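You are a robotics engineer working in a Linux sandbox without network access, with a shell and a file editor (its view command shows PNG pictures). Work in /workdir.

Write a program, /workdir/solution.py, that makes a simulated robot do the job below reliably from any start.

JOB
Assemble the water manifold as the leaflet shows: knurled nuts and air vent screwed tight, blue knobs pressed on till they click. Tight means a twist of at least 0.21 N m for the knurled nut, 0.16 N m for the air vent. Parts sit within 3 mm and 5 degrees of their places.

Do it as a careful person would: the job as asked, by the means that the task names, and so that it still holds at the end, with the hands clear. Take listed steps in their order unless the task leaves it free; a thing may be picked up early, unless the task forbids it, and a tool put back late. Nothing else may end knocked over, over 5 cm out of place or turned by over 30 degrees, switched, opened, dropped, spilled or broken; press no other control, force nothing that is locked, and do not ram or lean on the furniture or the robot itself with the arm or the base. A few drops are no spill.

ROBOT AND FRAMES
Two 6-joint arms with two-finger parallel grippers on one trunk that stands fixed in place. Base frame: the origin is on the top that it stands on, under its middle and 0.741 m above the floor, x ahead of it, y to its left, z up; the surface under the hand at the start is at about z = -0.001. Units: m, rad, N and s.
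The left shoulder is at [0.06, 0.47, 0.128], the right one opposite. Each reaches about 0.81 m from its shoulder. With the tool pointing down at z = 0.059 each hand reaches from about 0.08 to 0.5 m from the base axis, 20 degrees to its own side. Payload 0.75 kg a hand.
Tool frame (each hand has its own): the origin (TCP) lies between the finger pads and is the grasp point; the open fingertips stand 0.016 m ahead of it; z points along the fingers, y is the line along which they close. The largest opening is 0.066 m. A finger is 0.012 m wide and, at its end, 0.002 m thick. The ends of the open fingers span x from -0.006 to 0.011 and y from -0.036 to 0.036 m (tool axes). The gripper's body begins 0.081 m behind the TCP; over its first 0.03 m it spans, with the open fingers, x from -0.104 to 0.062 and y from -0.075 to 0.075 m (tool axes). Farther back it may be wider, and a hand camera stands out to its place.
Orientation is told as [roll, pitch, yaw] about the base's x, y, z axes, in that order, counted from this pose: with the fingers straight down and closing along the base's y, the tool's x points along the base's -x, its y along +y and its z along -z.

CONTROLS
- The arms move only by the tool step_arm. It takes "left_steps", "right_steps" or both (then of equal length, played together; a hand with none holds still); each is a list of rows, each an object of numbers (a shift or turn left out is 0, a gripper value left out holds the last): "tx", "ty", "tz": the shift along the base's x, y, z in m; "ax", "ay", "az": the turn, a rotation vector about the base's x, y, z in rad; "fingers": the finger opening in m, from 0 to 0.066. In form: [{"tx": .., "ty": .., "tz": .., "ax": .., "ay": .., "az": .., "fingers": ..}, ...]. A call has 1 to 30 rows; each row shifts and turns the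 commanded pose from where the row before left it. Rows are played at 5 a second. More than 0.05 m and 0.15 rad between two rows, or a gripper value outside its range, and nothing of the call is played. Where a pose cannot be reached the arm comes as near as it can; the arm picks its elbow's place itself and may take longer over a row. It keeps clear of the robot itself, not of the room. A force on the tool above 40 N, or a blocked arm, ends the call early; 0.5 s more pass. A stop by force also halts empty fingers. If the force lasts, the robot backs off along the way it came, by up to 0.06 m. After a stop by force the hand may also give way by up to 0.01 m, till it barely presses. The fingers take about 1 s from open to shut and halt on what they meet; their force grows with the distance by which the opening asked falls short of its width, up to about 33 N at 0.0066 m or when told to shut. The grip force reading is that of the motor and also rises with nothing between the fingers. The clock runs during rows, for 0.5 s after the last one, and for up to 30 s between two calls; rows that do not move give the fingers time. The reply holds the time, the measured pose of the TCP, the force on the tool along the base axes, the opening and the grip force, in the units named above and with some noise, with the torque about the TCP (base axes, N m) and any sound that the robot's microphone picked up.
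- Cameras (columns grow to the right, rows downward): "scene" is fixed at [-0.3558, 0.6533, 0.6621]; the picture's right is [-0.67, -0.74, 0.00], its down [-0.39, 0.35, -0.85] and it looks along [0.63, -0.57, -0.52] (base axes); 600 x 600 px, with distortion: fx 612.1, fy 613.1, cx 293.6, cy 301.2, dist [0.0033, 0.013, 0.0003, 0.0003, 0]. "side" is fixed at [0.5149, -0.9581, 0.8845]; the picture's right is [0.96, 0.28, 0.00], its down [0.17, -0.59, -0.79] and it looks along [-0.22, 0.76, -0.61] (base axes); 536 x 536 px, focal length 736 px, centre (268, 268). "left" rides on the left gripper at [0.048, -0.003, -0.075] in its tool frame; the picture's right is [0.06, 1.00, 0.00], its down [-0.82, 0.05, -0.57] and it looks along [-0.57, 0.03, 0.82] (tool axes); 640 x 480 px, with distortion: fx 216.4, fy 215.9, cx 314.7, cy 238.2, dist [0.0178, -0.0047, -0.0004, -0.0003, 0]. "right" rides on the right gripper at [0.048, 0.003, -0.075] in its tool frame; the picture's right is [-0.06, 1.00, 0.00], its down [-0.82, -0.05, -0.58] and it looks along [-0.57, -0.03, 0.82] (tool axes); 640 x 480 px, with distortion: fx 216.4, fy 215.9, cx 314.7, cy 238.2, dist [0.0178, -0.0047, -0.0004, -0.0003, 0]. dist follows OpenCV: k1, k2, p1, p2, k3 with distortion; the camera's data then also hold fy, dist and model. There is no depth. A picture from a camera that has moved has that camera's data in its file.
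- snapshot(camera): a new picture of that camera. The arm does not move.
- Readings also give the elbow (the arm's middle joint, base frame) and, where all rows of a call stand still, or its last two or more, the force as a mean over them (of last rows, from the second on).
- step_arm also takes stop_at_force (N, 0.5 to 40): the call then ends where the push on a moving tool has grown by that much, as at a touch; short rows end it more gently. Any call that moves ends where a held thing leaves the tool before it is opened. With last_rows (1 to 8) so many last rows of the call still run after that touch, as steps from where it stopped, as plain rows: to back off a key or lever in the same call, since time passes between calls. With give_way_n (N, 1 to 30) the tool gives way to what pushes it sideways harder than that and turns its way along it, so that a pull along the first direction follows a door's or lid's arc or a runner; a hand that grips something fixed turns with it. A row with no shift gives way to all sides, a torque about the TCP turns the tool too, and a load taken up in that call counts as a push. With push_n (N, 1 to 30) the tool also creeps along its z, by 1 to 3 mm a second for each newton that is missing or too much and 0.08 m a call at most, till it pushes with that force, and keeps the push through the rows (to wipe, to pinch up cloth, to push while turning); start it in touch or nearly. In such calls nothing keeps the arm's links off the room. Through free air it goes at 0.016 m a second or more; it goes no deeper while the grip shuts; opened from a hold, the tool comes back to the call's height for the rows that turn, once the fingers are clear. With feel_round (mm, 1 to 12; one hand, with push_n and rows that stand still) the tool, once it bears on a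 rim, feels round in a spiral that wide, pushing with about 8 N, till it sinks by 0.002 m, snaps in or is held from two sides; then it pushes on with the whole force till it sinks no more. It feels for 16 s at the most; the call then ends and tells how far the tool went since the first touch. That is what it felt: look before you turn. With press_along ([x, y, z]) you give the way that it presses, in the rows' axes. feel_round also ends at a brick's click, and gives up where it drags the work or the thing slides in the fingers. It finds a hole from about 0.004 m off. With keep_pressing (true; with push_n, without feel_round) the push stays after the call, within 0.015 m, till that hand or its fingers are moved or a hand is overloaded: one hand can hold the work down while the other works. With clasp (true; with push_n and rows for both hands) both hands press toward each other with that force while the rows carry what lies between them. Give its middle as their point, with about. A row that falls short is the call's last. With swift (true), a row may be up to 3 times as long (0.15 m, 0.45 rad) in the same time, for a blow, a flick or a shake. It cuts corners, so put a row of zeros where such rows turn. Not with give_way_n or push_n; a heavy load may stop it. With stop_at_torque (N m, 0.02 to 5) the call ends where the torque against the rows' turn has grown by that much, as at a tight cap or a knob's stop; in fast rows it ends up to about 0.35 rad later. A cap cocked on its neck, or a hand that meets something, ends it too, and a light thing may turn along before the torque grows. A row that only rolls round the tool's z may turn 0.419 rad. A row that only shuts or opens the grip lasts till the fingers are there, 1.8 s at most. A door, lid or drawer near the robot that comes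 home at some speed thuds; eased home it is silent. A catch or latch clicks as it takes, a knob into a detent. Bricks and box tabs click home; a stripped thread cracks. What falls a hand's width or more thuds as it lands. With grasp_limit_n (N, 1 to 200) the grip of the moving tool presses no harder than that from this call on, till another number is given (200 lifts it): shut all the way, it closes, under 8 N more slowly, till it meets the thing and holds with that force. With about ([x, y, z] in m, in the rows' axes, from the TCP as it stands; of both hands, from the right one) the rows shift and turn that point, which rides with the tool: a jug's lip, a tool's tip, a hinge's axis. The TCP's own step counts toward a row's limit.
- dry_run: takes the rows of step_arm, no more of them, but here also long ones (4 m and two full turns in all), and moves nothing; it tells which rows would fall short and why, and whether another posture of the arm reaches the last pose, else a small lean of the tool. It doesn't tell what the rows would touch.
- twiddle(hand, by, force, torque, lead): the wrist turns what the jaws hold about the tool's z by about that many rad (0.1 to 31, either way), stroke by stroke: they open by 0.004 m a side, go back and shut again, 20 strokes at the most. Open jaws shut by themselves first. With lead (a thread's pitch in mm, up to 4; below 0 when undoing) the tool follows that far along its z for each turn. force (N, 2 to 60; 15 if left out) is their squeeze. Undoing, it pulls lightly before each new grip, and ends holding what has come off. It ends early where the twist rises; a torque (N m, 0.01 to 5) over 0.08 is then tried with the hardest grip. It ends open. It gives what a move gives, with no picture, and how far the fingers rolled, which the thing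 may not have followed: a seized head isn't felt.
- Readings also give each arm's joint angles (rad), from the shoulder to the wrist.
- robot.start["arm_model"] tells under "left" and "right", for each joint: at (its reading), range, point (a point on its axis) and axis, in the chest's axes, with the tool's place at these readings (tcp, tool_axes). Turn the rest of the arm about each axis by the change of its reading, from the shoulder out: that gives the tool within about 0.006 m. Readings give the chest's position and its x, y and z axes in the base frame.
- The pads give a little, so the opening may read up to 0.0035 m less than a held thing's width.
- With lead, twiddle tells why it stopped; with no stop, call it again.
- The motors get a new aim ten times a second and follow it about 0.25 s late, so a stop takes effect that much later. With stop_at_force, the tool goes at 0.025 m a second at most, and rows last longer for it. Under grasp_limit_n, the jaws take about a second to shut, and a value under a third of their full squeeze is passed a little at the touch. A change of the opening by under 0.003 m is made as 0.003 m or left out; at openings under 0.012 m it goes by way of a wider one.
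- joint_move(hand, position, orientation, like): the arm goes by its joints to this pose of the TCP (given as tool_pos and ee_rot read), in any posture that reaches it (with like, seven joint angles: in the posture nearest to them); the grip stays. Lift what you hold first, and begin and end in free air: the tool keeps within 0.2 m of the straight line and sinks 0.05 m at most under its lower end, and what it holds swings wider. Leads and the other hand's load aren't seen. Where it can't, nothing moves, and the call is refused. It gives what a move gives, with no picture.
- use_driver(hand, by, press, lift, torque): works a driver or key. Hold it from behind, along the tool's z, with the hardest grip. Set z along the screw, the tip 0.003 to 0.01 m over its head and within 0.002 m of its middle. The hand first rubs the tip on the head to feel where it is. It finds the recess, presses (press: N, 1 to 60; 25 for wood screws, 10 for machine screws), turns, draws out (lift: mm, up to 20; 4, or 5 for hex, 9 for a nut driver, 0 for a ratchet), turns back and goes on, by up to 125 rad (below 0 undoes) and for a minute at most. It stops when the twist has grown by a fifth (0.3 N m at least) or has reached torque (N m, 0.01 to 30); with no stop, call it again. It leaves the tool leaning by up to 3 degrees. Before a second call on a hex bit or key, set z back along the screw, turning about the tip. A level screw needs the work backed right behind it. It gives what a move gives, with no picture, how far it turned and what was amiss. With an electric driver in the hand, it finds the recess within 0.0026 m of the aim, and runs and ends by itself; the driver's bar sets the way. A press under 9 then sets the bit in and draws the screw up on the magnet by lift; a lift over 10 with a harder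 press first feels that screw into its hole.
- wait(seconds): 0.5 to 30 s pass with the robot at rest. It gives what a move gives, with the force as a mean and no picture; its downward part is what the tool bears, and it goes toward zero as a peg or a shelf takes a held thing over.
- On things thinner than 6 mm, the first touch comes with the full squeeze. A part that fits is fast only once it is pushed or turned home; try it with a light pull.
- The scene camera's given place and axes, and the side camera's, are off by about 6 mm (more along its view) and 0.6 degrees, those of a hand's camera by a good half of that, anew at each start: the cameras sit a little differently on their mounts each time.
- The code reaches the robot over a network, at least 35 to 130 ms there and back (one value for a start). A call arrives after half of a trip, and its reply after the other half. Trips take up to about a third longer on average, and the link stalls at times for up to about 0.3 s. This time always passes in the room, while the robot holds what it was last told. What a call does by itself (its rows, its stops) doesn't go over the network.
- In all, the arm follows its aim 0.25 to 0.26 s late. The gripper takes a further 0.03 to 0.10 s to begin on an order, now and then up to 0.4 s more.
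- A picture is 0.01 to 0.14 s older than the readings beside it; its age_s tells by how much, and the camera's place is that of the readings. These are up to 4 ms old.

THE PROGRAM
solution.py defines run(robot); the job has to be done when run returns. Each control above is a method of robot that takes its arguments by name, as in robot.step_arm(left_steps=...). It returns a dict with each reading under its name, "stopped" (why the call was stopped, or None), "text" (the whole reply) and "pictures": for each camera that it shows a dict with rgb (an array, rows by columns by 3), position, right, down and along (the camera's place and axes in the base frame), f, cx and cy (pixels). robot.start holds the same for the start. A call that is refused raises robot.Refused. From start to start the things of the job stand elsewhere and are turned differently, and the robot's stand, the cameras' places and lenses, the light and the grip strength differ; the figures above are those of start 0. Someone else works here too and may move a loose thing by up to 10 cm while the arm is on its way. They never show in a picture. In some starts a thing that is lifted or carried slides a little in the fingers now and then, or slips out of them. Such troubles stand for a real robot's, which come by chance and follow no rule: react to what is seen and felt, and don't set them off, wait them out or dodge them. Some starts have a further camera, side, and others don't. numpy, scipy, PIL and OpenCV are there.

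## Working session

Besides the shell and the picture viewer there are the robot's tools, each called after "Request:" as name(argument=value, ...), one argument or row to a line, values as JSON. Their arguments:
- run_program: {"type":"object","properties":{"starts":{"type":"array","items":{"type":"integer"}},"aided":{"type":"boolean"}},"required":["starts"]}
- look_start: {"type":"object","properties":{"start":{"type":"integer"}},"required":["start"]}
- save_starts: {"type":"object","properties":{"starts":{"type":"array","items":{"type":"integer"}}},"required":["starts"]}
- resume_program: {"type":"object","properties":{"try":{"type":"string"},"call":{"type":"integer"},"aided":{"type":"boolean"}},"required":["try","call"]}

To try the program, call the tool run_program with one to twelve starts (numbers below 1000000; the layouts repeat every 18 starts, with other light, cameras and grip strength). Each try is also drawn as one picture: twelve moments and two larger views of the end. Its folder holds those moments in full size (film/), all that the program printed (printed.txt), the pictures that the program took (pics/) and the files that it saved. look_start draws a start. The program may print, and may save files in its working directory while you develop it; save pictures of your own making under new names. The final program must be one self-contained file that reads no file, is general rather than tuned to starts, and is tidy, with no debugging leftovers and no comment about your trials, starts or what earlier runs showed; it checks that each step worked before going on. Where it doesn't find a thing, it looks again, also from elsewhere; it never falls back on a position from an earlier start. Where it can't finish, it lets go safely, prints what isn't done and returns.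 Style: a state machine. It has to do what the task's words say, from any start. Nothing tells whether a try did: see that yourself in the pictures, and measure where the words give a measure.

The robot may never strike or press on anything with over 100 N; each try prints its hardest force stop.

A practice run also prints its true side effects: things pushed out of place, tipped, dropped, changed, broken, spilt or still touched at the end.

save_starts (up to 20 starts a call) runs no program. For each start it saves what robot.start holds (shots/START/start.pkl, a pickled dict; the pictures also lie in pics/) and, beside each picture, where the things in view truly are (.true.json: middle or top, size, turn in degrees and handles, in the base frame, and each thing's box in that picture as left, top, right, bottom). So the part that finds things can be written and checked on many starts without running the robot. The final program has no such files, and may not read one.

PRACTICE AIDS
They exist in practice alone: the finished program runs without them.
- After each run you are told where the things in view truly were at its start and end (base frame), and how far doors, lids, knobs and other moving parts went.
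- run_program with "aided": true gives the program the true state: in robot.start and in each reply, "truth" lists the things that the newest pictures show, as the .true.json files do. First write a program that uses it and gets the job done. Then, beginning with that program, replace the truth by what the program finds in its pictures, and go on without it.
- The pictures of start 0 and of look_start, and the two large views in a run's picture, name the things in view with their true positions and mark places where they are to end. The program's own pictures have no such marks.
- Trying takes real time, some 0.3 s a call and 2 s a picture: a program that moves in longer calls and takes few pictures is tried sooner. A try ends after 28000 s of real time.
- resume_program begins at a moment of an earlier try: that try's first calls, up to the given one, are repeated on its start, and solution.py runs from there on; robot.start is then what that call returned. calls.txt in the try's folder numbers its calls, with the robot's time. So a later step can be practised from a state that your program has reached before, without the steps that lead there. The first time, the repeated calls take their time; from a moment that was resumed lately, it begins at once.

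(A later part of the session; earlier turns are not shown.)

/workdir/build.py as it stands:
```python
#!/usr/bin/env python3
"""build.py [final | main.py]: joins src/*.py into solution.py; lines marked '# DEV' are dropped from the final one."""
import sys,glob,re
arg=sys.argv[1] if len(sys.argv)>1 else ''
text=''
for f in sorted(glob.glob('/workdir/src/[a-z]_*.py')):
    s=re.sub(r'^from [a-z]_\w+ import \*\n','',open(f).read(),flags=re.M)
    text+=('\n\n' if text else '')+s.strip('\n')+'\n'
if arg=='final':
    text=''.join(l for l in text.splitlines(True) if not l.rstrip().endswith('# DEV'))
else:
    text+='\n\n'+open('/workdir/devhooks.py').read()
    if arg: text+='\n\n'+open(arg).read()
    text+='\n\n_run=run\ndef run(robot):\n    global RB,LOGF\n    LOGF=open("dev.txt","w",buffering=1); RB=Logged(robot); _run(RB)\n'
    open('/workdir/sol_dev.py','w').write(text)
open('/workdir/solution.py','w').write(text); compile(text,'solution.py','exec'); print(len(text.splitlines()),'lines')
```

Request:
run_program(
  starts=[1000,1001,1002,1003,1004,1005,1006,1007,1008,1009,1010,1011],
  aided=false,
)

```text
start 1000: the program ran to its end; ended at 1153 s after 612 calls; force stops 0; side effects: none; picture: runs/029_start1000/film.png
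truly, at the start (base frame, m): valve insert middle [0.081, 0.2, 0.001], turned -38.0 degrees; valve insert middle [0.148, 0.262, 0.023], turned 96.0 degrees; valve insert middle [0.24, 0.329, 0.023], turned -87.0 degrees; valve insert middle [0.313, 0.094, 0.023], turned -109.0 degrees; knurled nut middle [0.303, 0.31, 0.008], turned -123.0 degrees; valve knob middle [0.141, -0.052, 0.007], turned -173.0 degrees; knurled nut middle [0.447, -0.05, 0.008], turned -89.0 degrees; valve knob middle [0.231, -0.124, 0.01], turned -43.0 degrees; knurled nut middle [0.385, 0.326, 0.008], turned -87.0 degrees; valve knob middle [0.445, -0.107, 0.01], turned -17.0 degrees; knurled nut middle [0.301, 0.216, 0.008], turned -140.0 degrees; valve knob middle [0.339, -0.008, 0.01], turned 36.0 degrees; air vent middle [0.163, -0.182, 0.015], turned -124.0 degrees; manifold bar middle [0.222, 0.072, 0.032], turned -87.0 degrees; water manifold board middle [0.292, 0.076, 0.0], turned -87.0 degrees; water manifold leaflet middle [0.57, 0.334, 0.125], turned -80.0 degrees
truly, at the end (base frame, m): valve insert middle [0.218, 0.171, 0.073], turned 13.0 degrees; valve insert middle [0.223, 0.051, 0.073], turned -170.0 degrees; valve insert middle [0.221, 0.111, 0.073], turned -51.0 degrees; valve insert middle [0.226, -0.009, 0.073], turned -51.0 degrees; knurled nut middle [0.218, 0.172, 0.064], turned -94.0 degrees; valve knob middle [0.223, 0.051, 0.094], turned -55.0 degrees; knurled nut middle [0.226, -0.008, 0.064], turned -2.0 degrees; valve knob middle [0.221, 0.111, 0.094], turned 112.0 degrees; knurled nut middle [0.22, 0.112, 0.064], turned -39.0 degrees; valve knob middle [0.226, -0.009, 0.094], turned -22.0 degrees; knurled nut middle [0.223, 0.052, 0.064], turned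 47.0 degrees; valve knob middle [0.218, 0.171, 0.094], turned 15.0 degrees; air vent middle [0.228, -0.064, 0.079], turned -174.0 degrees; water manifold leaflet middle [0.57, 0.334, 0.125], turned -80.0 degrees; folded teal t-shirt middle [0.565, -0.369, 0.027], turned 94.0 degrees; folded teal t-shirt middle [0.563, -0.363, 0.006], turned 92.0 degrees
knurled nut: twisted with 0.38 N m
knurled nut: twisted with 0.44 N m
knurled nut: twisted with 0.39 N m
knurled nut: twisted with 0.43 N m
air vent: twisted with 0.34 N m
The manifold is assembled.

start 1001: the program ran to its end; ended at 1342 s after 676 calls; force stops 1, the hardest at 45 N; side effects: none; picture: runs/029_start1001/film.png
truly, at the start (base frame, m): valve insert middle [0.141, 0.209, 0.021], turned -132.0 degrees; valve insert middle [0.014, 0.178, -0.001], turned -40.0 degrees; valve insert middle [0.07, 0.048, 0.013], turned 91.0 degrees; valve insert middle [0.379, 0.084, 0.021], turned 123.0 degrees; knurled nut middle [0.266, 0.207, 0.006], turned 12.0 degrees; valve knob middle [0.121, -0.286, 0.008], turned -44.0 degrees; knurled nut middle [0.39, -0.095, 0.005], turned -106.0 degrees; valve knob middle [0.239, -0.264, 0.008], turned -26.0 degrees; knurled nut middle [0.385, 0.22, 0.004], turned 20.0 degrees; valve knob middle [0.283, -0.199, 0.008], turned 136.0 degrees; knurled nut middle [0.324, -0.048, 0.006], turned -14.0 degrees; valve knob middle [0.259, -0.013, 0.008], turned -115.0 degrees; air vent middle [0.432, -0.237, 0.005], turned -166.0 degrees; water manifold leaflet middle [0.523, 0.229, 0.123], turned -89.0 degrees; water manifold board middle [0.234, -0.03, -0.002], turned -89.0 degrees; manifold bar middle [0.164, -0.033, 0.03], turned -89.0 degrees
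truly, at the end (base frame, m): valve insert middle [0.164, 0.008, 0.071], turned -80.0 degrees; valve insert middle [0.163, 0.068, 0.071], turned -18.0 degrees; valve insert middle [0.166, -0.111, 0.071], turned 78.0 degrees; knurled nut middle [0.163, 0.068, 0.062], turned 63.0 degrees; valve knob middle [0.166, -0.111, 0.092], turned -178.0 degrees; knurled nut middle [0.165, -0.112, 0.062], turned 38.0 degrees; valve knob middle [0.165, -0.052, 0.092], turned -96.0 degrees; knurled nut middle [0.164, 0.008, 0.062], turned 2.0 degrees; valve knob middle [0.164, 0.008, 0.092], turned 177.0 degrees; knurled nut middle [0.164, -0.052, 0.062], turned -80.0 degrees; valve knob middle [0.163, 0.068, 0.092], turned -141.0 degrees; air vent middle [0.166, -0.168, 0.077], turned -171.0 degrees; folded teal t-shirt middle [0.496, -0.482, 0.025], turned 92.0 degrees; folded teal t-shirt middle [0.494, -0.477, 0.004], turned 91.0 degrees; linen tray middle [0.495, -0.479, -0.004], turned 91.0 degrees; water manifold leaflet middle [0.523, 0.229, 0.123], turned -89.0 degrees
knurled nut: twisted with 0.40 N m
knurled nut: twisted with 0.38 N m
knurled nut: twisted with 0.39 N m
knurled nut: twisted with 0.38 N m
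air vent: twisted with 0.35 N m
The manifold is assembled.

start 1002: the program ran to its end; ended at 1227 s after 634 calls; force stops 1, the hardest at 42 N; side effects: none; picture: runs/029_start1002/film.png
truly, at the start (base frame, m): valve insert middle [0.044, 0.15, 0.026], turned 153.0 degrees; valve insert middle [-0.034, 0.244, 0.005], turned -83.0 degrees; valve insert middle [0.122, 0.306, 0.026], turned -78.0 degrees; valve insert middle [0.24, 0.084, 0.026], turned -166.0 degrees; knurled nut middle [0.215, 0.304, 0.012], turned 54.0 degrees; valve knob middle [0.194, -0.136, 0.013], turned -95.0 degrees; knurled nut middle [0.28, 0.174, 0.012], turned 14.0 degrees; valve knob middle [0.086, -0.127, 0.01], turned 37.0 degrees; knurled nut middle [0.265, 0.326, 0.012], turned -78.0 degrees; valve knob middle [0.275, -0.056, 0.013], turned 158.0 degrees; knurled nut middle [0.253, 0.026, 0.012], turned 88.0 degrees; valve knob middle [0.309, 0.075, 0.013], turned 86.0 degrees; air vent middle [0.347, -0.157, 0.03], turned -78.0 degrees; water manifold leaflet middle [0.467, 0.305, 0.128], turned -78.0 degrees; teal t-shirt middle [0.53, -0.046, 0.027], its own corners (two of the hem, then the upper outer ends) [[0.606, -0.026, -0.003], [0.537, -0.049, -0.003], [0.461, 0.04, -0.003], [0.599, -0.11, -0.003]], the middle of its top edge [0.443, -0.041, 0.001], 20% lying open; water manifold board middle [0.213, 0.065, 0.004], turned -78.0 degrees
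truly, at the end (base frame, m): valve insert middle [0.161, -0.03, 0.077], turned -74.0 degrees; valve insert middle [0.126, 0.146, 0.077], turned 103.0 degrees; valve insert middle [0.149, 0.028, 0.077], turned -4.0 degrees; valve insert middle [0.138, 0.087, 0.077], turned -98.0 degrees; knurled nut middle [0.125, 0.147, 0.068], turned 75.0 degrees; valve knob middle [0.149, 0.028, 0.097], turned -147.0 degrees; knurled nut middle [0.149, 0.029, 0.068], turned 73.0 degrees; valve knob middle [0.138, 0.087, 0.097], turned -41.0 degrees; knurled nut middle [0.137, 0.088, 0.068], turned -33.0 degrees; valve knob middle [0.161, -0.03, 0.097], turned 175.0 degrees; knurled nut middle [0.161, -0.03, 0.068], turned 102.0 degrees; valve knob middle [0.126, 0.146, 0.097], turned 144.0 degrees; air vent middle [0.172, -0.085, 0.082], turned -106.0 degrees; water manifold leaflet middle [0.467, 0.305, 0.128], turned -78.0 degrees; folded teal t-shirt middle [0.552, -0.332, 0.031], turned 103.0 degrees; folded teal t-shirt middle [0.55, -0.327, 0.01], turned 101.0 degrees
knurled nut: twisted with 0.39 N m
knurled nut: twisted with 0.38 N m
knurled nut: twisted with 0.38 N m
knurled nut: twisted with 0.42 N m
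air vent: twisted with 0.33 N m
pick: the fingers missed the valve knob
The manifold is assembled.

start 1003: the program ran to its end; ended at 1149 s after 574 calls; force stops 0; side effects: none; picture: runs/029_start1003/film.png
truly, at the start (base frame, m): valve insert middle [0.112, 0.233, 0.002], turned 136.0 degrees; valve insert middle [0.245, 0.181, 0.024], turned -37.0 degrees; valve insert middle [0.223, 0.224, 0.024], turned 83.0 degrees; valve insert middle [0.357, 0.005, 0.024], turned 52.0 degrees; knurled nut middle [0.34, 0.227, 0.009], turned -163.0 degrees; valve knob middle [0.173, -0.201, 0.011], turned 136.0 degrees; knurled nut middle [0.366, -0.084, 0.009], turned -143.0 degrees; valve knob middle [0.319, -0.25, 0.011], turned -90.0 degrees; knurled nut middle [0.42, 0.241, 0.009], turned -90.0 degrees; valve knob middle [0.344, 0.12, 0.011], turned 47.0 degrees; knurled nut middle [0.419, 0.039, 0.009], turned 128.0 degrees; valve knob middle [0.424, -0.111, 0.011], turned -176.0 degrees; air vent middle [0.435, -0.255, 0.016], turned -53.0 degrees; manifold bar middle [0.247, -0.007, 0.033], turned -90.0 degrees; water manifold board middle [0.317, -0.005, 0.001], turned -90.0 degrees; water manifold leaflet middle [0.588, 0.196, 0.126], turned -89.0 degrees
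truly, at the end (base frame, m): valve insert middle [0.248, 0.092, 0.074], turned -171.0 degrees; valve insert middle [0.248, -0.028, 0.074], turned 22.0 degrees; valve insert middle [0.248, 0.032, 0.074], turned 124.0 degrees; valve insert middle [0.247, -0.087, 0.074], turned 59.0 degrees; knurled nut middle [0.248, 0.092, 0.065], turned -130.0 degrees; valve knob middle [0.248, 0.032, 0.095], turned -102.0 degrees; knurled nut middle [0.247, -0.088, 0.065], turned 124.0 degrees; valve knob middle [0.248, -0.028, 0.095], turned -132.0 degrees; knurled nut middle [0.248, 0.032, 0.065], turned -38.0 degrees; valve knob middle [0.248, 0.092, 0.095], turned 109.0 degrees; knurled nut middle [0.247, -0.028, 0.065], turned 40.0 degrees; valve knob middle [0.247, -0.087, 0.095], turned 151.0 degrees; air vent middle [0.247, -0.144, 0.08], turned 170.0 degrees; folded teal t-shirt middle [0.57, -0.461, 0.028], turned 91.0 degrees; folded teal t-shirt middle [0.569, -0.456, 0.007], turned 90.0 degrees; linen tray middle [0.57, -0.458, -0.001], turned 90.0 degrees
knurled nut: twisted with 0.40 N m
knurled nut: twisted with 0.42 N m
knurled nut: twisted with 0.42 N m
knurled nut: twisted with 0.40 N m
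air vent: twisted with 0.34 N m
The manifold is assembled.

start 1004: the program ran to its end; ended at 1151 s after 604 calls; force stops 0; side effects: none; picture: runs/029_start1004/film.png
truly, at the start (base frame, m): valve insert middle [0.106, 0.237, 0.024], turned -80.0 degrees; valve insert middle [0.048, 0.175, 0.002], turned -67.0 degrees; valve insert middle [0.203, 0.244, 0.024], turned 162.0 degrees; valve insert middle [0.314, 0.234, 0.024], turned 87.0 degrees; knurled nut middle [0.281, 0.27, 0.009], turned -78.0 degrees; valve knob middle [0.234, -0.208, 0.011], turned -84.0 degrees; knurled nut middle [0.37, -0.055, 0.009], turned 73.0 degrees; valve knob middle [0.347, -0.217, 0.011], turned -78.0 degrees; knurled nut middle [0.37, 0.301, 0.009], turned 87.0 degrees; valve knob middle [0.364, 0.04, 0.011], turned 97.0 degrees; knurled nut middle [0.353, 0.184, 0.009], turned 175.0 degrees; valve knob middle [0.345, 0.111, 0.011], turned -25.0 degrees; air vent middle [0.437, -0.176, 0.016], turned -79.0 degrees; water manifold leaflet middle [0.536, 0.3, 0.126], turned -71.0 degrees; manifold bar middle [0.229, 0.008, 0.033], turned -78.0 degrees; water manifold board middle [0.297, 0.023, 0.001], turned -78.0 degrees
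truly, at the end (base frame, m): valve insert middle [0.222, 0.047, 0.074], turned 2.0 degrees; valve insert middle [0.209, 0.105, 0.074], turned 47.0 degrees; valve insert middle [0.234, -0.012, 0.074], turned -139.0 degrees; valve insert middle [0.246, -0.07, 0.074], turned 4.0 degrees; knurled nut middle [0.209, 0.106, 0.065], turned -40.0 degrees; valve knob middle [0.246, -0.07, 0.095], turned -90.0 degrees; knurled nut middle [0.246, -0.071, 0.065], turned 39.0 degrees; valve knob middle [0.234, -0.012, 0.095], turned -104.0 degrees; knurled nut middle [0.234, -0.012, 0.065], turned 135.0 degrees; valve knob middle [0.222, 0.047, 0.095], turned 133.0 degrees; knurled nut middle [0.221, 0.047, 0.065], turned -129.0 degrees; valve knob middle [0.209, 0.105, 0.095], turned 38.0 degrees; air vent middle [0.257, -0.125, 0.08], turned -164.0 degrees; water manifold leaflet middle [0.536, 0.3, 0.126], turned -71.0 degrees; folded teal t-shirt middle [0.635, -0.375, 0.028], turned 103.0 degrees
knurled nut: twisted with 0.40 N m
pick: the left arm did not get through (stopped in row 7 (left hand): the held thing left the tool; the commanded pose is now the measured one)
survey: the bar is not where it was
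knurled nut: twisted with 0.42 N m
knurled nut: twisted with 0.39 N m
knurled nut: twisted with 0.41 N m
air vent: twisted with 0.35 N m
The manifold is assembled.

start 1005: the program ran to its end; ended at 1363 s after 672 calls; force stops 0; side effects: none; picture: runs/029_start1005/film.png
truly, at the start (base frame, m): valve insert middle [0.036, 0.072, 0.007], turned 78.0 degrees; valve insert middle [0.112, 0.161, 0.029], turned -140.0 degrees; valve insert middle [0.223, 0.165, 0.029], turned -103.0 degrees; valve insert middle [0.302, 0.062, 0.029], turned 36.0 degrees; knurled nut middle [0.294, 0.139, 0.014], turned -103.0 degrees; valve knob middle [0.031, -0.301, 0.016], turned 175.0 degrees; knurled nut middle [0.313, -0.014, 0.014], turned 24.0 degrees; valve knob middle [0.178, -0.341, 0.016], turned -74.0 degrees; knurled nut middle [0.362, 0.123, 0.014], turned -103.0 degrees; valve knob middle [0.309, -0.344, 0.014], turned -147.0 degrees; knurled nut middle [0.408, 0.076, 0.011], turned -177.0 degrees; valve knob middle [0.267, -0.173, 0.016], turned -142.0 degrees; air vent middle [0.235, -0.35, 0.033], turned -103.0 degrees; teal t-shirt middle [0.448, -0.326, 0.03], its own corners (two of the hem, then the upper outer ends) [[0.526, -0.339, 0.0], [0.454, -0.331, 0.0], [0.421, -0.219, -0.001], [0.484, -0.413, -0.001]], the middle of its top edge [0.371, -0.285, 0.003], 20% lying open; folded teal t-shirt middle [0.349, -0.594, 0.033], turned 78.0 degrees; folded teal t-shirt middle [0.349, -0.589, 0.012], turned 76.0 degrees
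truly, at the end (base frame, m): valve insert middle [0.147, -0.038, 0.079], turned 74.0 degrees; valve insert middle [0.16, 0.021, 0.079], turned -84.0 degrees; valve insert middle [0.121, -0.154, 0.079], turned 98.0 degrees; valve insert middle [0.134, -0.095, 0.079], turned -30.0 degrees; knurled nut middle [0.16, 0.021, 0.07], turned -71.0 degrees; valve knob middle [0.147, -0.038, 0.1], turned 93.0 degrees; knurled nut middle [0.134, -0.096, 0.07], turned -69.0 degrees; valve knob middle [0.121, -0.154, 0.1], turned -100.0 degrees; knurled nut middle [0.147, -0.037, 0.07], turned -54.0 degrees; valve knob middle [0.16, 0.021, 0.1], turned -140.0 degrees; knurled nut middle [0.121, -0.154, 0.07], turned 56.0 degrees; valve knob middle [0.134, -0.095, 0.1], turned 156.0 degrees; air vent middle [0.108, -0.209, 0.085], turned -133.0 degrees; folded teal t-shirt middle [0.349, -0.594, 0.033], turned 78.0 degrees; teal t-shirt middle [0.448, -0.326, 0.03], its own corners (two of the hem, then the upper outer ends) [[0.526, -0.339, 0.0], [0.454, -0.331, 0.0], [0.421, -0.219, -0.001], [0.484, -0.413, -0.001]], the middle of its top edge [0.371, -0.285, 0.003], 20% lying open; folded teal t-shirt middle [0.349, -0.589, 0.012], turned 76.0 degrees
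put_on: the bar is not where it was
knurled nut: twisted with 0.38 N m
knurled nut: twisted with 0.39 N m
knurled nut: twisted with 0.39 N m
knurled nut: twisted with 0.39 N m
air vent: twisted with 0.36 N m
approach: the valve knob is not where it was
approach: the valve knob is not where it was
The manifold is assembled.

start 1006: the program ran to its end; ended at 1141 s after 568 calls; force stops 0; side effects: none; picture: runs/029_start1006/film.png
truly, at the start (base frame, m): valve insert middle [0.086, 0.236, 0.03], turned -76.0 degrees; valve insert middle [0.124, 0.172, 0.03], turned -132.0 degrees; valve insert middle [0.063, 0.182, 0.03], turned -38.0 degrees; valve insert middle [0.357, 0.224, 0.022], turned 157.0 degrees; knurled nut middle [0.195, 0.266, 0.015], turned 147.0 degrees; valve knob middle [0.231, -0.21, 0.016], turned 91.0 degrees; knurled nut middle [0.268, 0.103, 0.015], turned -73.0 degrees; valve knob middle [0.306, -0.225, 0.016], turned -76.0 degrees; knurled nut middle [0.312, 0.286, 0.015], turned -55.0 degrees; valve knob middle [0.341, 0.115, 0.016], turned 155.0 degrees; knurled nut middle [0.318, 0.029, 0.015], turned -13.0 degrees; valve knob middle [0.358, -0.038, 0.016], turned 22.0 degrees; air vent middle [0.388, -0.204, 0.033], turned -76.0 degrees; manifold bar middle [0.178, -0.005, 0.039], turned -76.0 degrees; water manifold board middle [0.246, 0.013, 0.007], turned -76.0 degrees; water manifold leaflet middle [0.497, 0.246, 0.132], turned -77.0 degrees
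truly, at the end (base frame, m): valve insert middle [0.154, 0.091, 0.08], turned 14.0 degrees; valve insert middle [0.183, -0.025, 0.08], turned -46.0 degrees; valve insert middle [0.169, 0.033, 0.08], turned 58.0 degrees; valve insert middle [0.198, -0.083, 0.08], turned -21.0 degrees; knurled nut middle [0.154, 0.092, 0.071], turned -153.0 degrees; valve knob middle [0.169, 0.033, 0.1], turned 145.0 degrees; knurled nut middle [0.183, -0.025, 0.071], turned 8.0 degrees; valve knob middle [0.198, -0.083, 0.1], turned -93.0 degrees; knurled nut middle [0.197, -0.083, 0.071], turned -96.0 degrees; valve knob middle [0.154, 0.091, 0.1], turned -125.0 degrees; knurled nut middle [0.168, 0.033, 0.071], turned 56.0 degrees; valve knob middle [0.183, -0.025, 0.1], turned -1.0 degrees; air vent middle [0.211, -0.138, 0.086], turned -87.0 degrees; water manifold leaflet middle [0.497, 0.246, 0.132], turned -77.0 degrees; folded teal t-shirt middle [0.601, -0.37, 0.034], turned 105.0 degrees; folded teal t-shirt middle [0.598, -0.365, 0.013], turned 103.0 degrees
knurled nut: twisted with 0.38 N m
knurled nut: twisted with 0.42 N m
knurled nut: twisted with 0.39 N m
knurled nut: twisted with 0.40 N m
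air vent: twisted with 0.33 N m
The manifold is assembled.

start 1007: the program ran to its end; ended at 1165 s after 604 calls; force stops 0; side effects: none; picture: runs/029_start1007/film.png
truly, at the start (base frame, m): valve insert middle [0.174, 0.296, 0.024], turned -85.0 degrees; valve insert middle [0.145, 0.076, 0.024], turned -73.0 degrees; valve insert middle [0.234, 0.301, 0.024], turned -85.0 degrees; valve insert middle [0.246, 0.261, 0.024], turned 99.0 degrees; knurled nut middle [0.295, 0.311, 0.009], turned -50.0 degrees; valve knob middle [0.336, -0.194, 0.01], turned -85.0 degrees; knurled nut middle [0.38, 0.064, 0.009], turned 108.0 degrees; valve knob middle [0.175, -0.209, 0.01], turned -110.0 degrees; knurled nut middle [0.379, 0.305, 0.009], turned -85.0 degrees; valve knob middle [0.435, 0.17, 0.01], turned 157.0 degrees; knurled nut middle [0.349, 0.15, 0.009], turned -36.0 degrees; valve knob middle [0.306, 0.083, 0.01], turned 96.0 degrees; air vent middle [0.248, -0.219, 0.016], turned -45.0 degrees; manifold bar middle [0.228, 0.043, 0.033], turned -85.0 degrees; water manifold board middle [0.297, 0.051, 0.001], turned -85.0 degrees; water manifold leaflet middle [0.583, 0.266, 0.125], turned -89.0 degrees
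truly, at the end (base frame, m): valve insert middle [0.22, 0.142, 0.074], turned -32.0 degrees; valve insert middle [0.225, 0.082, 0.074], turned -33.0 degrees; valve insert middle [0.231, 0.023, 0.074], turned 155.0 degrees; knurled nut middle [0.22, 0.142, 0.065], turned -12.0 degrees; valve knob middle [0.236, -0.036, 0.094], turned -99.0 degrees; knurled nut middle [0.236, -0.037, 0.065], turned 54.0 degrees; valve knob middle [0.231, 0.023, 0.094], turned 176.0 degrees; knurled nut middle [0.225, 0.083, 0.065], turned -35.0 degrees; valve knob middle [0.225, 0.082, 0.094], turned -66.0 degrees; knurled nut middle [0.231, 0.023, 0.065], turned -13.0 degrees; valve knob middle [0.22, 0.142, 0.094], turned 155.0 degrees; air vent middle [0.241, -0.093, 0.08], turned 121.0 degrees; folded teal t-shirt middle [0.589, -0.382, 0.028], turned 96.0 degrees; water manifold leaflet middle [0.583, 0.266, 0.125], turned -89.0 degrees; folded teal t-shirt middle [0.587, -0.376, 0.007], turned 95.0 degrees; linen tray middle [0.588, -0.379, -0.001], turned 95.0 degrees
knurled nut: twisted with 0.52 N m
knurled nut: twisted with 0.38 N m
knurled nut: twisted with 0.40 N m
knurled nut: twisted with 0.38 N m
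air vent: twisted with 0.35 N m
put_on: the valve knob does not line up
The manifold is assembled.

start 1008: the program ran to its end; ended at 1076 s after 570 calls; force stops 0; side effects: none; picture: runs/029_start1008/film.png
truly, at the start (base frame, m): valve insert middle [0.127, 0.173, 0.029], turned 109.0 degrees; valve insert middle [0.133, 0.231, 0.029], turned 121.0 degrees; valve insert middle [0.221, 0.234, 0.029], turned 24.0 degrees; valve insert middle [0.36, 0.173, 0.029], turned -142.0 degrees; knurled nut middle [0.322, 0.239, 0.014], turned -83.0 degrees; valve knob middle [0.177, -0.259, 0.016], turned -93.0 degrees; knurled nut middle [0.377, 0.039, 0.014], turned -35.0 degrees; valve knob middle [0.252, -0.263, 0.016], turned -93.0 degrees; knurled nut middle [0.41, 0.2, 0.014], turned 103.0 degrees; valve knob middle [0.294, 0.051, 0.016], turned 16.0 degrees; knurled nut middle [0.385, -0.047, 0.014], turned 39.0 degrees; valve knob middle [0.322, -0.029, 0.016], turned 38.0 degrees; air vent middle [0.089, -0.209, 0.017], turned -160.0 degrees; water manifold board middle [0.265, -0.019, 0.006], turned -93.0 degrees; manifold bar middle [0.195, -0.016, 0.038], turned -93.0 degrees; teal t-shirt middle [0.542, -0.208, 0.03], its own corners (two of the hem, then the upper outer ends) [[0.622, -0.208, 0.0], [0.549, -0.212, 0.0], [0.498, -0.107, -0.001], [0.593, -0.288, -0.001]], the middle of its top edge [0.46, -0.181, 0.003], 20% lying open
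truly, at the end (base frame, m): valve insert middle [0.195, -0.036, 0.079], turned -170.0 degrees; valve insert middle [0.202, 0.084, 0.079], turned 180.0 degrees; valve insert middle [0.199, 0.024, 0.079], turned 69.0 degrees; valve insert middle [0.191, -0.095, 0.079], turned 143.0 degrees; knurled nut middle [0.202, 0.085, 0.07], turned -93.0 degrees; valve knob middle [0.195, -0.036, 0.1], turned -103.0 degrees; knurled nut middle [0.198, 0.025, 0.07], turned 14.0 degrees; valve knob middle [0.191, -0.095, 0.1], turned -139.0 degrees; knurled nut middle [0.195, -0.035, 0.07], turned 166.0 degrees; valve knob middle [0.202, 0.084, 0.1], turned -18.0 degrees; knurled nut middle [0.191, -0.095, 0.07], turned -11.0 degrees; valve knob middle [0.199, 0.024, 0.1], turned -15.0 degrees; air vent middle [0.188, -0.151, 0.085], turned 166.0 degrees; folded teal t-shirt middle [0.49, -0.49, 0.033], turned 88.0 degrees; folded teal t-shirt middle [0.489, -0.484, 0.012], turned 86.0 degrees; linen tray middle [0.49, -0.487, 0.004], turned 87.0 degrees
knurled nut: twisted with 0.39 N m
knurled nut: twisted with 0.40 N m
knurled nut: twisted with 0.39 N m
knurled nut: twisted with 0.41 N m
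air vent: twisted with 0.43 N m
The manifold is assembled.

start 1009: the program ran to its end; ended at 1145 s after 589 calls; force stops 0; side effects: none; picture: runs/029_start1009/film.png
truly, at the start (base frame, m): valve insert middle [0.161, 0.254, 0.021], turned -99.0 degrees; valve insert middle [0.185, 0.199, 0.021], turned -172.0 degrees; valve insert middle [0.22, 0.245, 0.021], turned -99.0 degrees; valve insert middle [0.246, 0.172, 0.021], turned 170.0 degrees; knurled nut middle [0.111, 0.23, 0.007], turned 86.0 degrees; valve knob middle [0.1, -0.23, 0.008], turned 173.0 degrees; knurled nut middle [0.368, -0.026, 0.007], turned 148.0 degrees; valve knob middle [0.035, -0.218, 0.007], turned -128.0 degrees; knurled nut middle [0.4, 0.216, 0.007], turned 68.0 degrees; valve knob middle [0.261, -0.109, 0.008], turned 88.0 degrees; knurled nut middle [0.382, 0.085, 0.007], turned -74.0 degrees; valve knob middle [0.248, -0.001, 0.008], turned 147.0 degrees; air vent middle [0.193, -0.177, 0.014], turned 129.0 degrees; teal t-shirt middle [0.48, -0.228, 0.022], its own corners (two of the hem, then the upper outer ends) [[0.559, -0.235, -0.008], [0.486, -0.232, -0.008], [0.446, -0.123, -0.008], [0.523, -0.312, -0.008]], the middle of its top edge [0.4, -0.193, -0.004], 20% lying open; water manifold board middle [0.222, -0.013, -0.001], turned -99.0 degrees; manifold bar middle [0.153, -0.004, 0.031], turned -99.0 degrees
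truly, at the end (base frame, m): valve insert middle [0.168, 0.095, 0.072], turned -47.0 degrees; valve insert middle [0.15, -0.024, 0.072], turned -130.0 degrees; valve insert middle [0.159, 0.036, 0.072], turned -63.0 degrees; valve insert middle [0.141, -0.082, 0.072], turned -93.0 degrees; knurled nut middle [0.168, 0.095, 0.062], turned 168.0 degrees; valve knob middle [0.15, -0.024, 0.092], turned 102.0 degrees; knurled nut middle [0.141, -0.082, 0.062], turned 82.0 degrees; valve knob middle [0.159, 0.036, 0.092], turned 49.0 degrees; knurled nut middle [0.159, 0.036, 0.062], turned 121.0 degrees; valve knob middle [0.141, -0.082, 0.092], turned -3.0 degrees; knurled nut middle [0.15, -0.023, 0.062], turned -35.0 degrees; valve knob middle [0.168, 0.095, 0.092], turned -146.0 degrees; air vent middle [0.133, -0.138, 0.077], turned -164.0 degrees; folded teal t-shirt middle [0.402, -0.503, 0.026], turned 82.0 degrees; folded teal t-shirt middle [0.401, -0.497, 0.005], turned 81.0 degrees; linen tray middle [0.402, -0.5, -0.003], turned 81.0 degrees
knurled nut: twisted with 0.38 N m
knurled nut: twisted with 0.41 N m
knurled nut: twisted with 0.38 N m
knurled nut: twisted with 0.39 N m
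air vent: twisted with 0.33 N m
The manifold is assembled.

start 1010: the program ran to its end; ended at 1212 s after 620 calls; force stops 0; side effects: none; picture: runs/029_start1010/film.png
truly, at the start (base frame, m): valve insert middle [0.079, 0.154, 0.02], turned 12.0 degrees; valve insert middle [0.163, 0.217, 0.028], turned -41.0 degrees; valve insert middle [0.075, -0.059, 0.006], turned 96.0 degrees; valve insert middle [0.345, 0.059, 0.028], turned 168.0 degrees; knurled nut middle [0.258, 0.271, 0.013], turned -79.0 degrees; valve knob middle [0.202, -0.215, 0.015], turned 128.0 degrees; knurled nut middle [0.398, 0.176, 0.012], turned 24.0 degrees; valve knob middle [0.356, -0.214, 0.015], turned -177.0 degrees; knurled nut middle [0.335, 0.268, 0.013], turned 92.0 degrees; valve knob middle [0.419, 0.09, 0.013], turned -44.0 degrees; knurled nut middle [0.339, -0.01, 0.013], turned 151.0 degrees; valve knob middle [0.273, 0.117, 0.015], turned -122.0 degrees; air vent middle [0.403, -0.199, 0.032], turned -79.0 degrees; manifold bar middle [0.203, 0.009, 0.037], turned -79.0 degrees; water manifold board middle [0.271, 0.024, 0.005], turned -79.0 degrees; teal t-shirt middle [0.587, -0.091, 0.029], its own corners (two of the hem, then the upper outer ends) [[0.664, -0.071, -0.001], [0.594, -0.093, -0.001], [0.519, -0.004, -0.002], [0.656, -0.155, -0.002]], the middle of its top edge [0.5, -0.084, 0.002], 20% lying open
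truly, at the end (base frame, m): valve insert middle [0.196, 0.049, 0.078], turned 84.0 degrees; valve insert middle [0.185, 0.108, 0.078], turned 34.0 degrees; valve insert middle [0.216, -0.068, 0.078], turned -34.0 degrees; valve insert middle [0.206, -0.01, 0.078], turned -133.0 degrees; knurled nut middle [0.185, 0.108, 0.069], turned -36.0 degrees; valve knob middle [0.196, 0.049, 0.099], turned 137.0 degrees; knurled nut middle [0.196, 0.049, 0.069], turned -18.0 degrees; valve knob middle [0.206, -0.01, 0.099], turned 146.0 degrees; knurled nut middle [0.206, -0.01, 0.069], turned 146.0 degrees; valve knob middle [0.185, 0.108, 0.099], turned 115.0 degrees; knurled nut middle [0.216, -0.069, 0.069], turned 116.0 degrees; valve knob middle [0.216, -0.068, 0.099], turned -54.0 degrees; air vent middle [0.226, -0.124, 0.084], turned -101.0 degrees; water manifold leaflet middle [0.551, 0.276, 0.13], turned -79.0 degrees; folded teal t-shirt middle [0.606, -0.376, 0.032], turned 102.0 degrees; folded teal t-shirt middle [0.604, -0.371, 0.011], turned 100.0 degrees
knurled nut: twisted with 0.39 N m
knurled nut: twisted with 0.39 N m
knurled nut: twisted with 0.42 N m
knurled nut: twisted with 0.40 N m
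air vent: twisted with 0.33 N m
The manifold is assembled.

start 1011: the program ran to its end; ended at 1320 s after 667 calls; force stops 2, the hardest at 43 N; side effects: none; picture: runs/029_start1011/film.png
truly, at the start (base frame, m): valve insert middle [0.123, 0.147, 0.021], turned 141.0 degrees; valve insert middle [0.178, 0.172, 0.021], turned -102.0 degrees; valve insert middle [0.078, 0.248, -0.001], turned -104.0 degrees; valve insert middle [0.365, 0.103, 0.021], turned -92.0 degrees; knurled nut middle [0.32, 0.191, 0.006], turned -102.0 degrees; valve knob middle [0.21, -0.301, 0.008], turned -64.0 degrees; knurled nut middle [0.254, -0.111, 0.006], turned 128.0 degrees; valve knob middle [0.031, -0.261, 0.006], turned 76.0 degrees; knurled nut middle [0.439, 0.18, 0.005], turned -125.0 degrees; valve knob middle [0.255, -0.042, 0.008], turned -9.0 degrees; knurled nut middle [0.359, 0.007, 0.006], turned -160.0 degrees; valve knob middle [0.353, -0.102, 0.008], turned 117.0 degrees; air vent middle [0.31, -0.293, 0.013], turned 169.0 degrees; water manifold board middle [0.235, -0.041, -0.002], turned -102.0 degrees; teal t-shirt middle [0.48, -0.271, 0.022], its own corners (two of the hem, then the upper outer ends) [[0.559, -0.283, -0.008], [0.487, -0.276, -0.008], [0.453, -0.164, -0.009], [0.518, -0.357, -0.009]], the middle of its top edge [0.403, -0.231, -0.005], 20% lying open; water manifold leaflet middle [0.577, 0.072, 0.123], turned -104.0 degrees
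truly, at the end (base frame, m): valve insert middle [0.15, -0.105, 0.071], turned 70.0 degrees; valve insert middle [0.164, -0.047, 0.071], turned -47.0 degrees; valve insert middle [0.189, 0.07, 0.071], turned 78.0 degrees; valve insert middle [0.176, 0.011, 0.071], turned -51.0 degrees; knurled nut middle [0.189, 0.07, 0.062], turned -86.0 degrees; valve knob middle [0.164, -0.047, 0.092], turned -112.0 degrees; knurled nut middle [0.15, -0.105, 0.062], turned 34.0 degrees; valve knob middle [0.176, 0.011, 0.092], turned -80.0 degrees; knurled nut middle [0.176, 0.012, 0.062], turned 176.0 degrees; valve knob middle [0.189, 0.07, 0.092], turned -84.0 degrees; knurled nut middle [0.163, -0.047, 0.062], turned 8.0 degrees; valve knob middle [0.15, -0.105, 0.092], turned 116.0 degrees; air vent middle [0.138, -0.16, 0.077], turned 162.0 degrees; folded teal t-shirt middle [0.386, -0.541, 0.025], turned 79.0 degrees; folded teal t-shirt middle [0.386, -0.535, 0.004], turned 77.0 degrees; linen tray middle [0.387, -0.538, -0.004], turned 78.0 degrees
put_on: the right arm did not get through (stopped in row 1 (right hand): the held thing left the tool; the commanded pose is now the measured one)
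check: the valve insert is not on its port
knurled nut: twisted with 0.39 N m
knurled nut: twisted with 0.42 N m
knurled nut: twisted with 0.39 N m
knurled nut: twisted with 0.39 N m
air vent: twisted with 0.33 N m
The manifold is assembled.
```

```bash
cd /workdir; cp -r src src_bak_029; ls runs/029_start1005 runs/029_start1005/film | head -30; sed -n 1,3p runs/029_start1005/calls.txt; ls runs/029_start1005/pics | head -8; cat runs/029_start1005/pics/$(ls runs/029_start1005/pics | grep json | sed -n 8p) | head -c 700
```

```text
runs/029_start1005:
calls.txt
film
film.png
pics
printed.txt
solution.py

runs/029_start1005/film:
00_0s.png
01_40s.png
02_95s.png
03_166s.png
04_235s.png
05_336s.png
06_418s.png
07_579s.png
08_797s.png
09_990s.png
10_1164s.png
11_1363s.png
1 0.8 s joint_move
2 3.2 s step_arm
3 4.0 s joint_move
000_left.json
000_left.png
000_right.json
000_right.png
000_scene.json
000_scene.png
000_side.json
000_side.png
{"position": [0.1647, 0.057, 0.2891], "right": [0.2493, 0.964, -0.0927], "down": [0.8414, -0.1682, 0.5136], "along": [0.4795, -0.2061, -0.853], "f": 216.4, "cx": 314.7, "cy": 238.2, "fy": 215.9, "dist": [0.0178, -0.0047, -0.0004, -0.0003, 0], "model": "radial", "age_s": 0.031}
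```

View /workdir/runs/029_start1011/film.png

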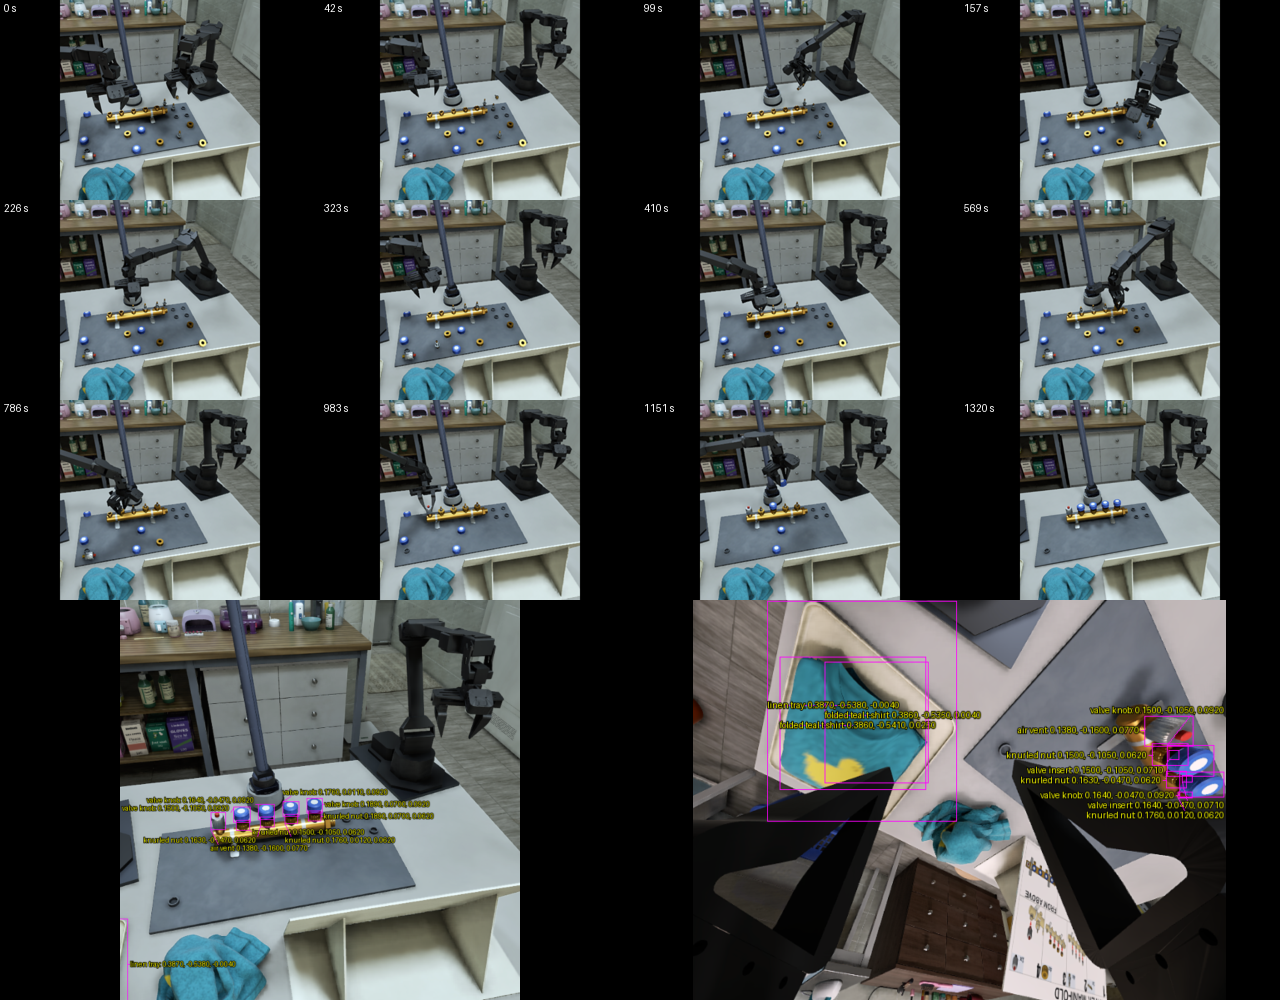

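```bash
cd /workdir; python3 build.py; df -h /workdir | tail -1
```

```text
1977 lines
/dev/vda        252G  4.0G   78G   5% /
```

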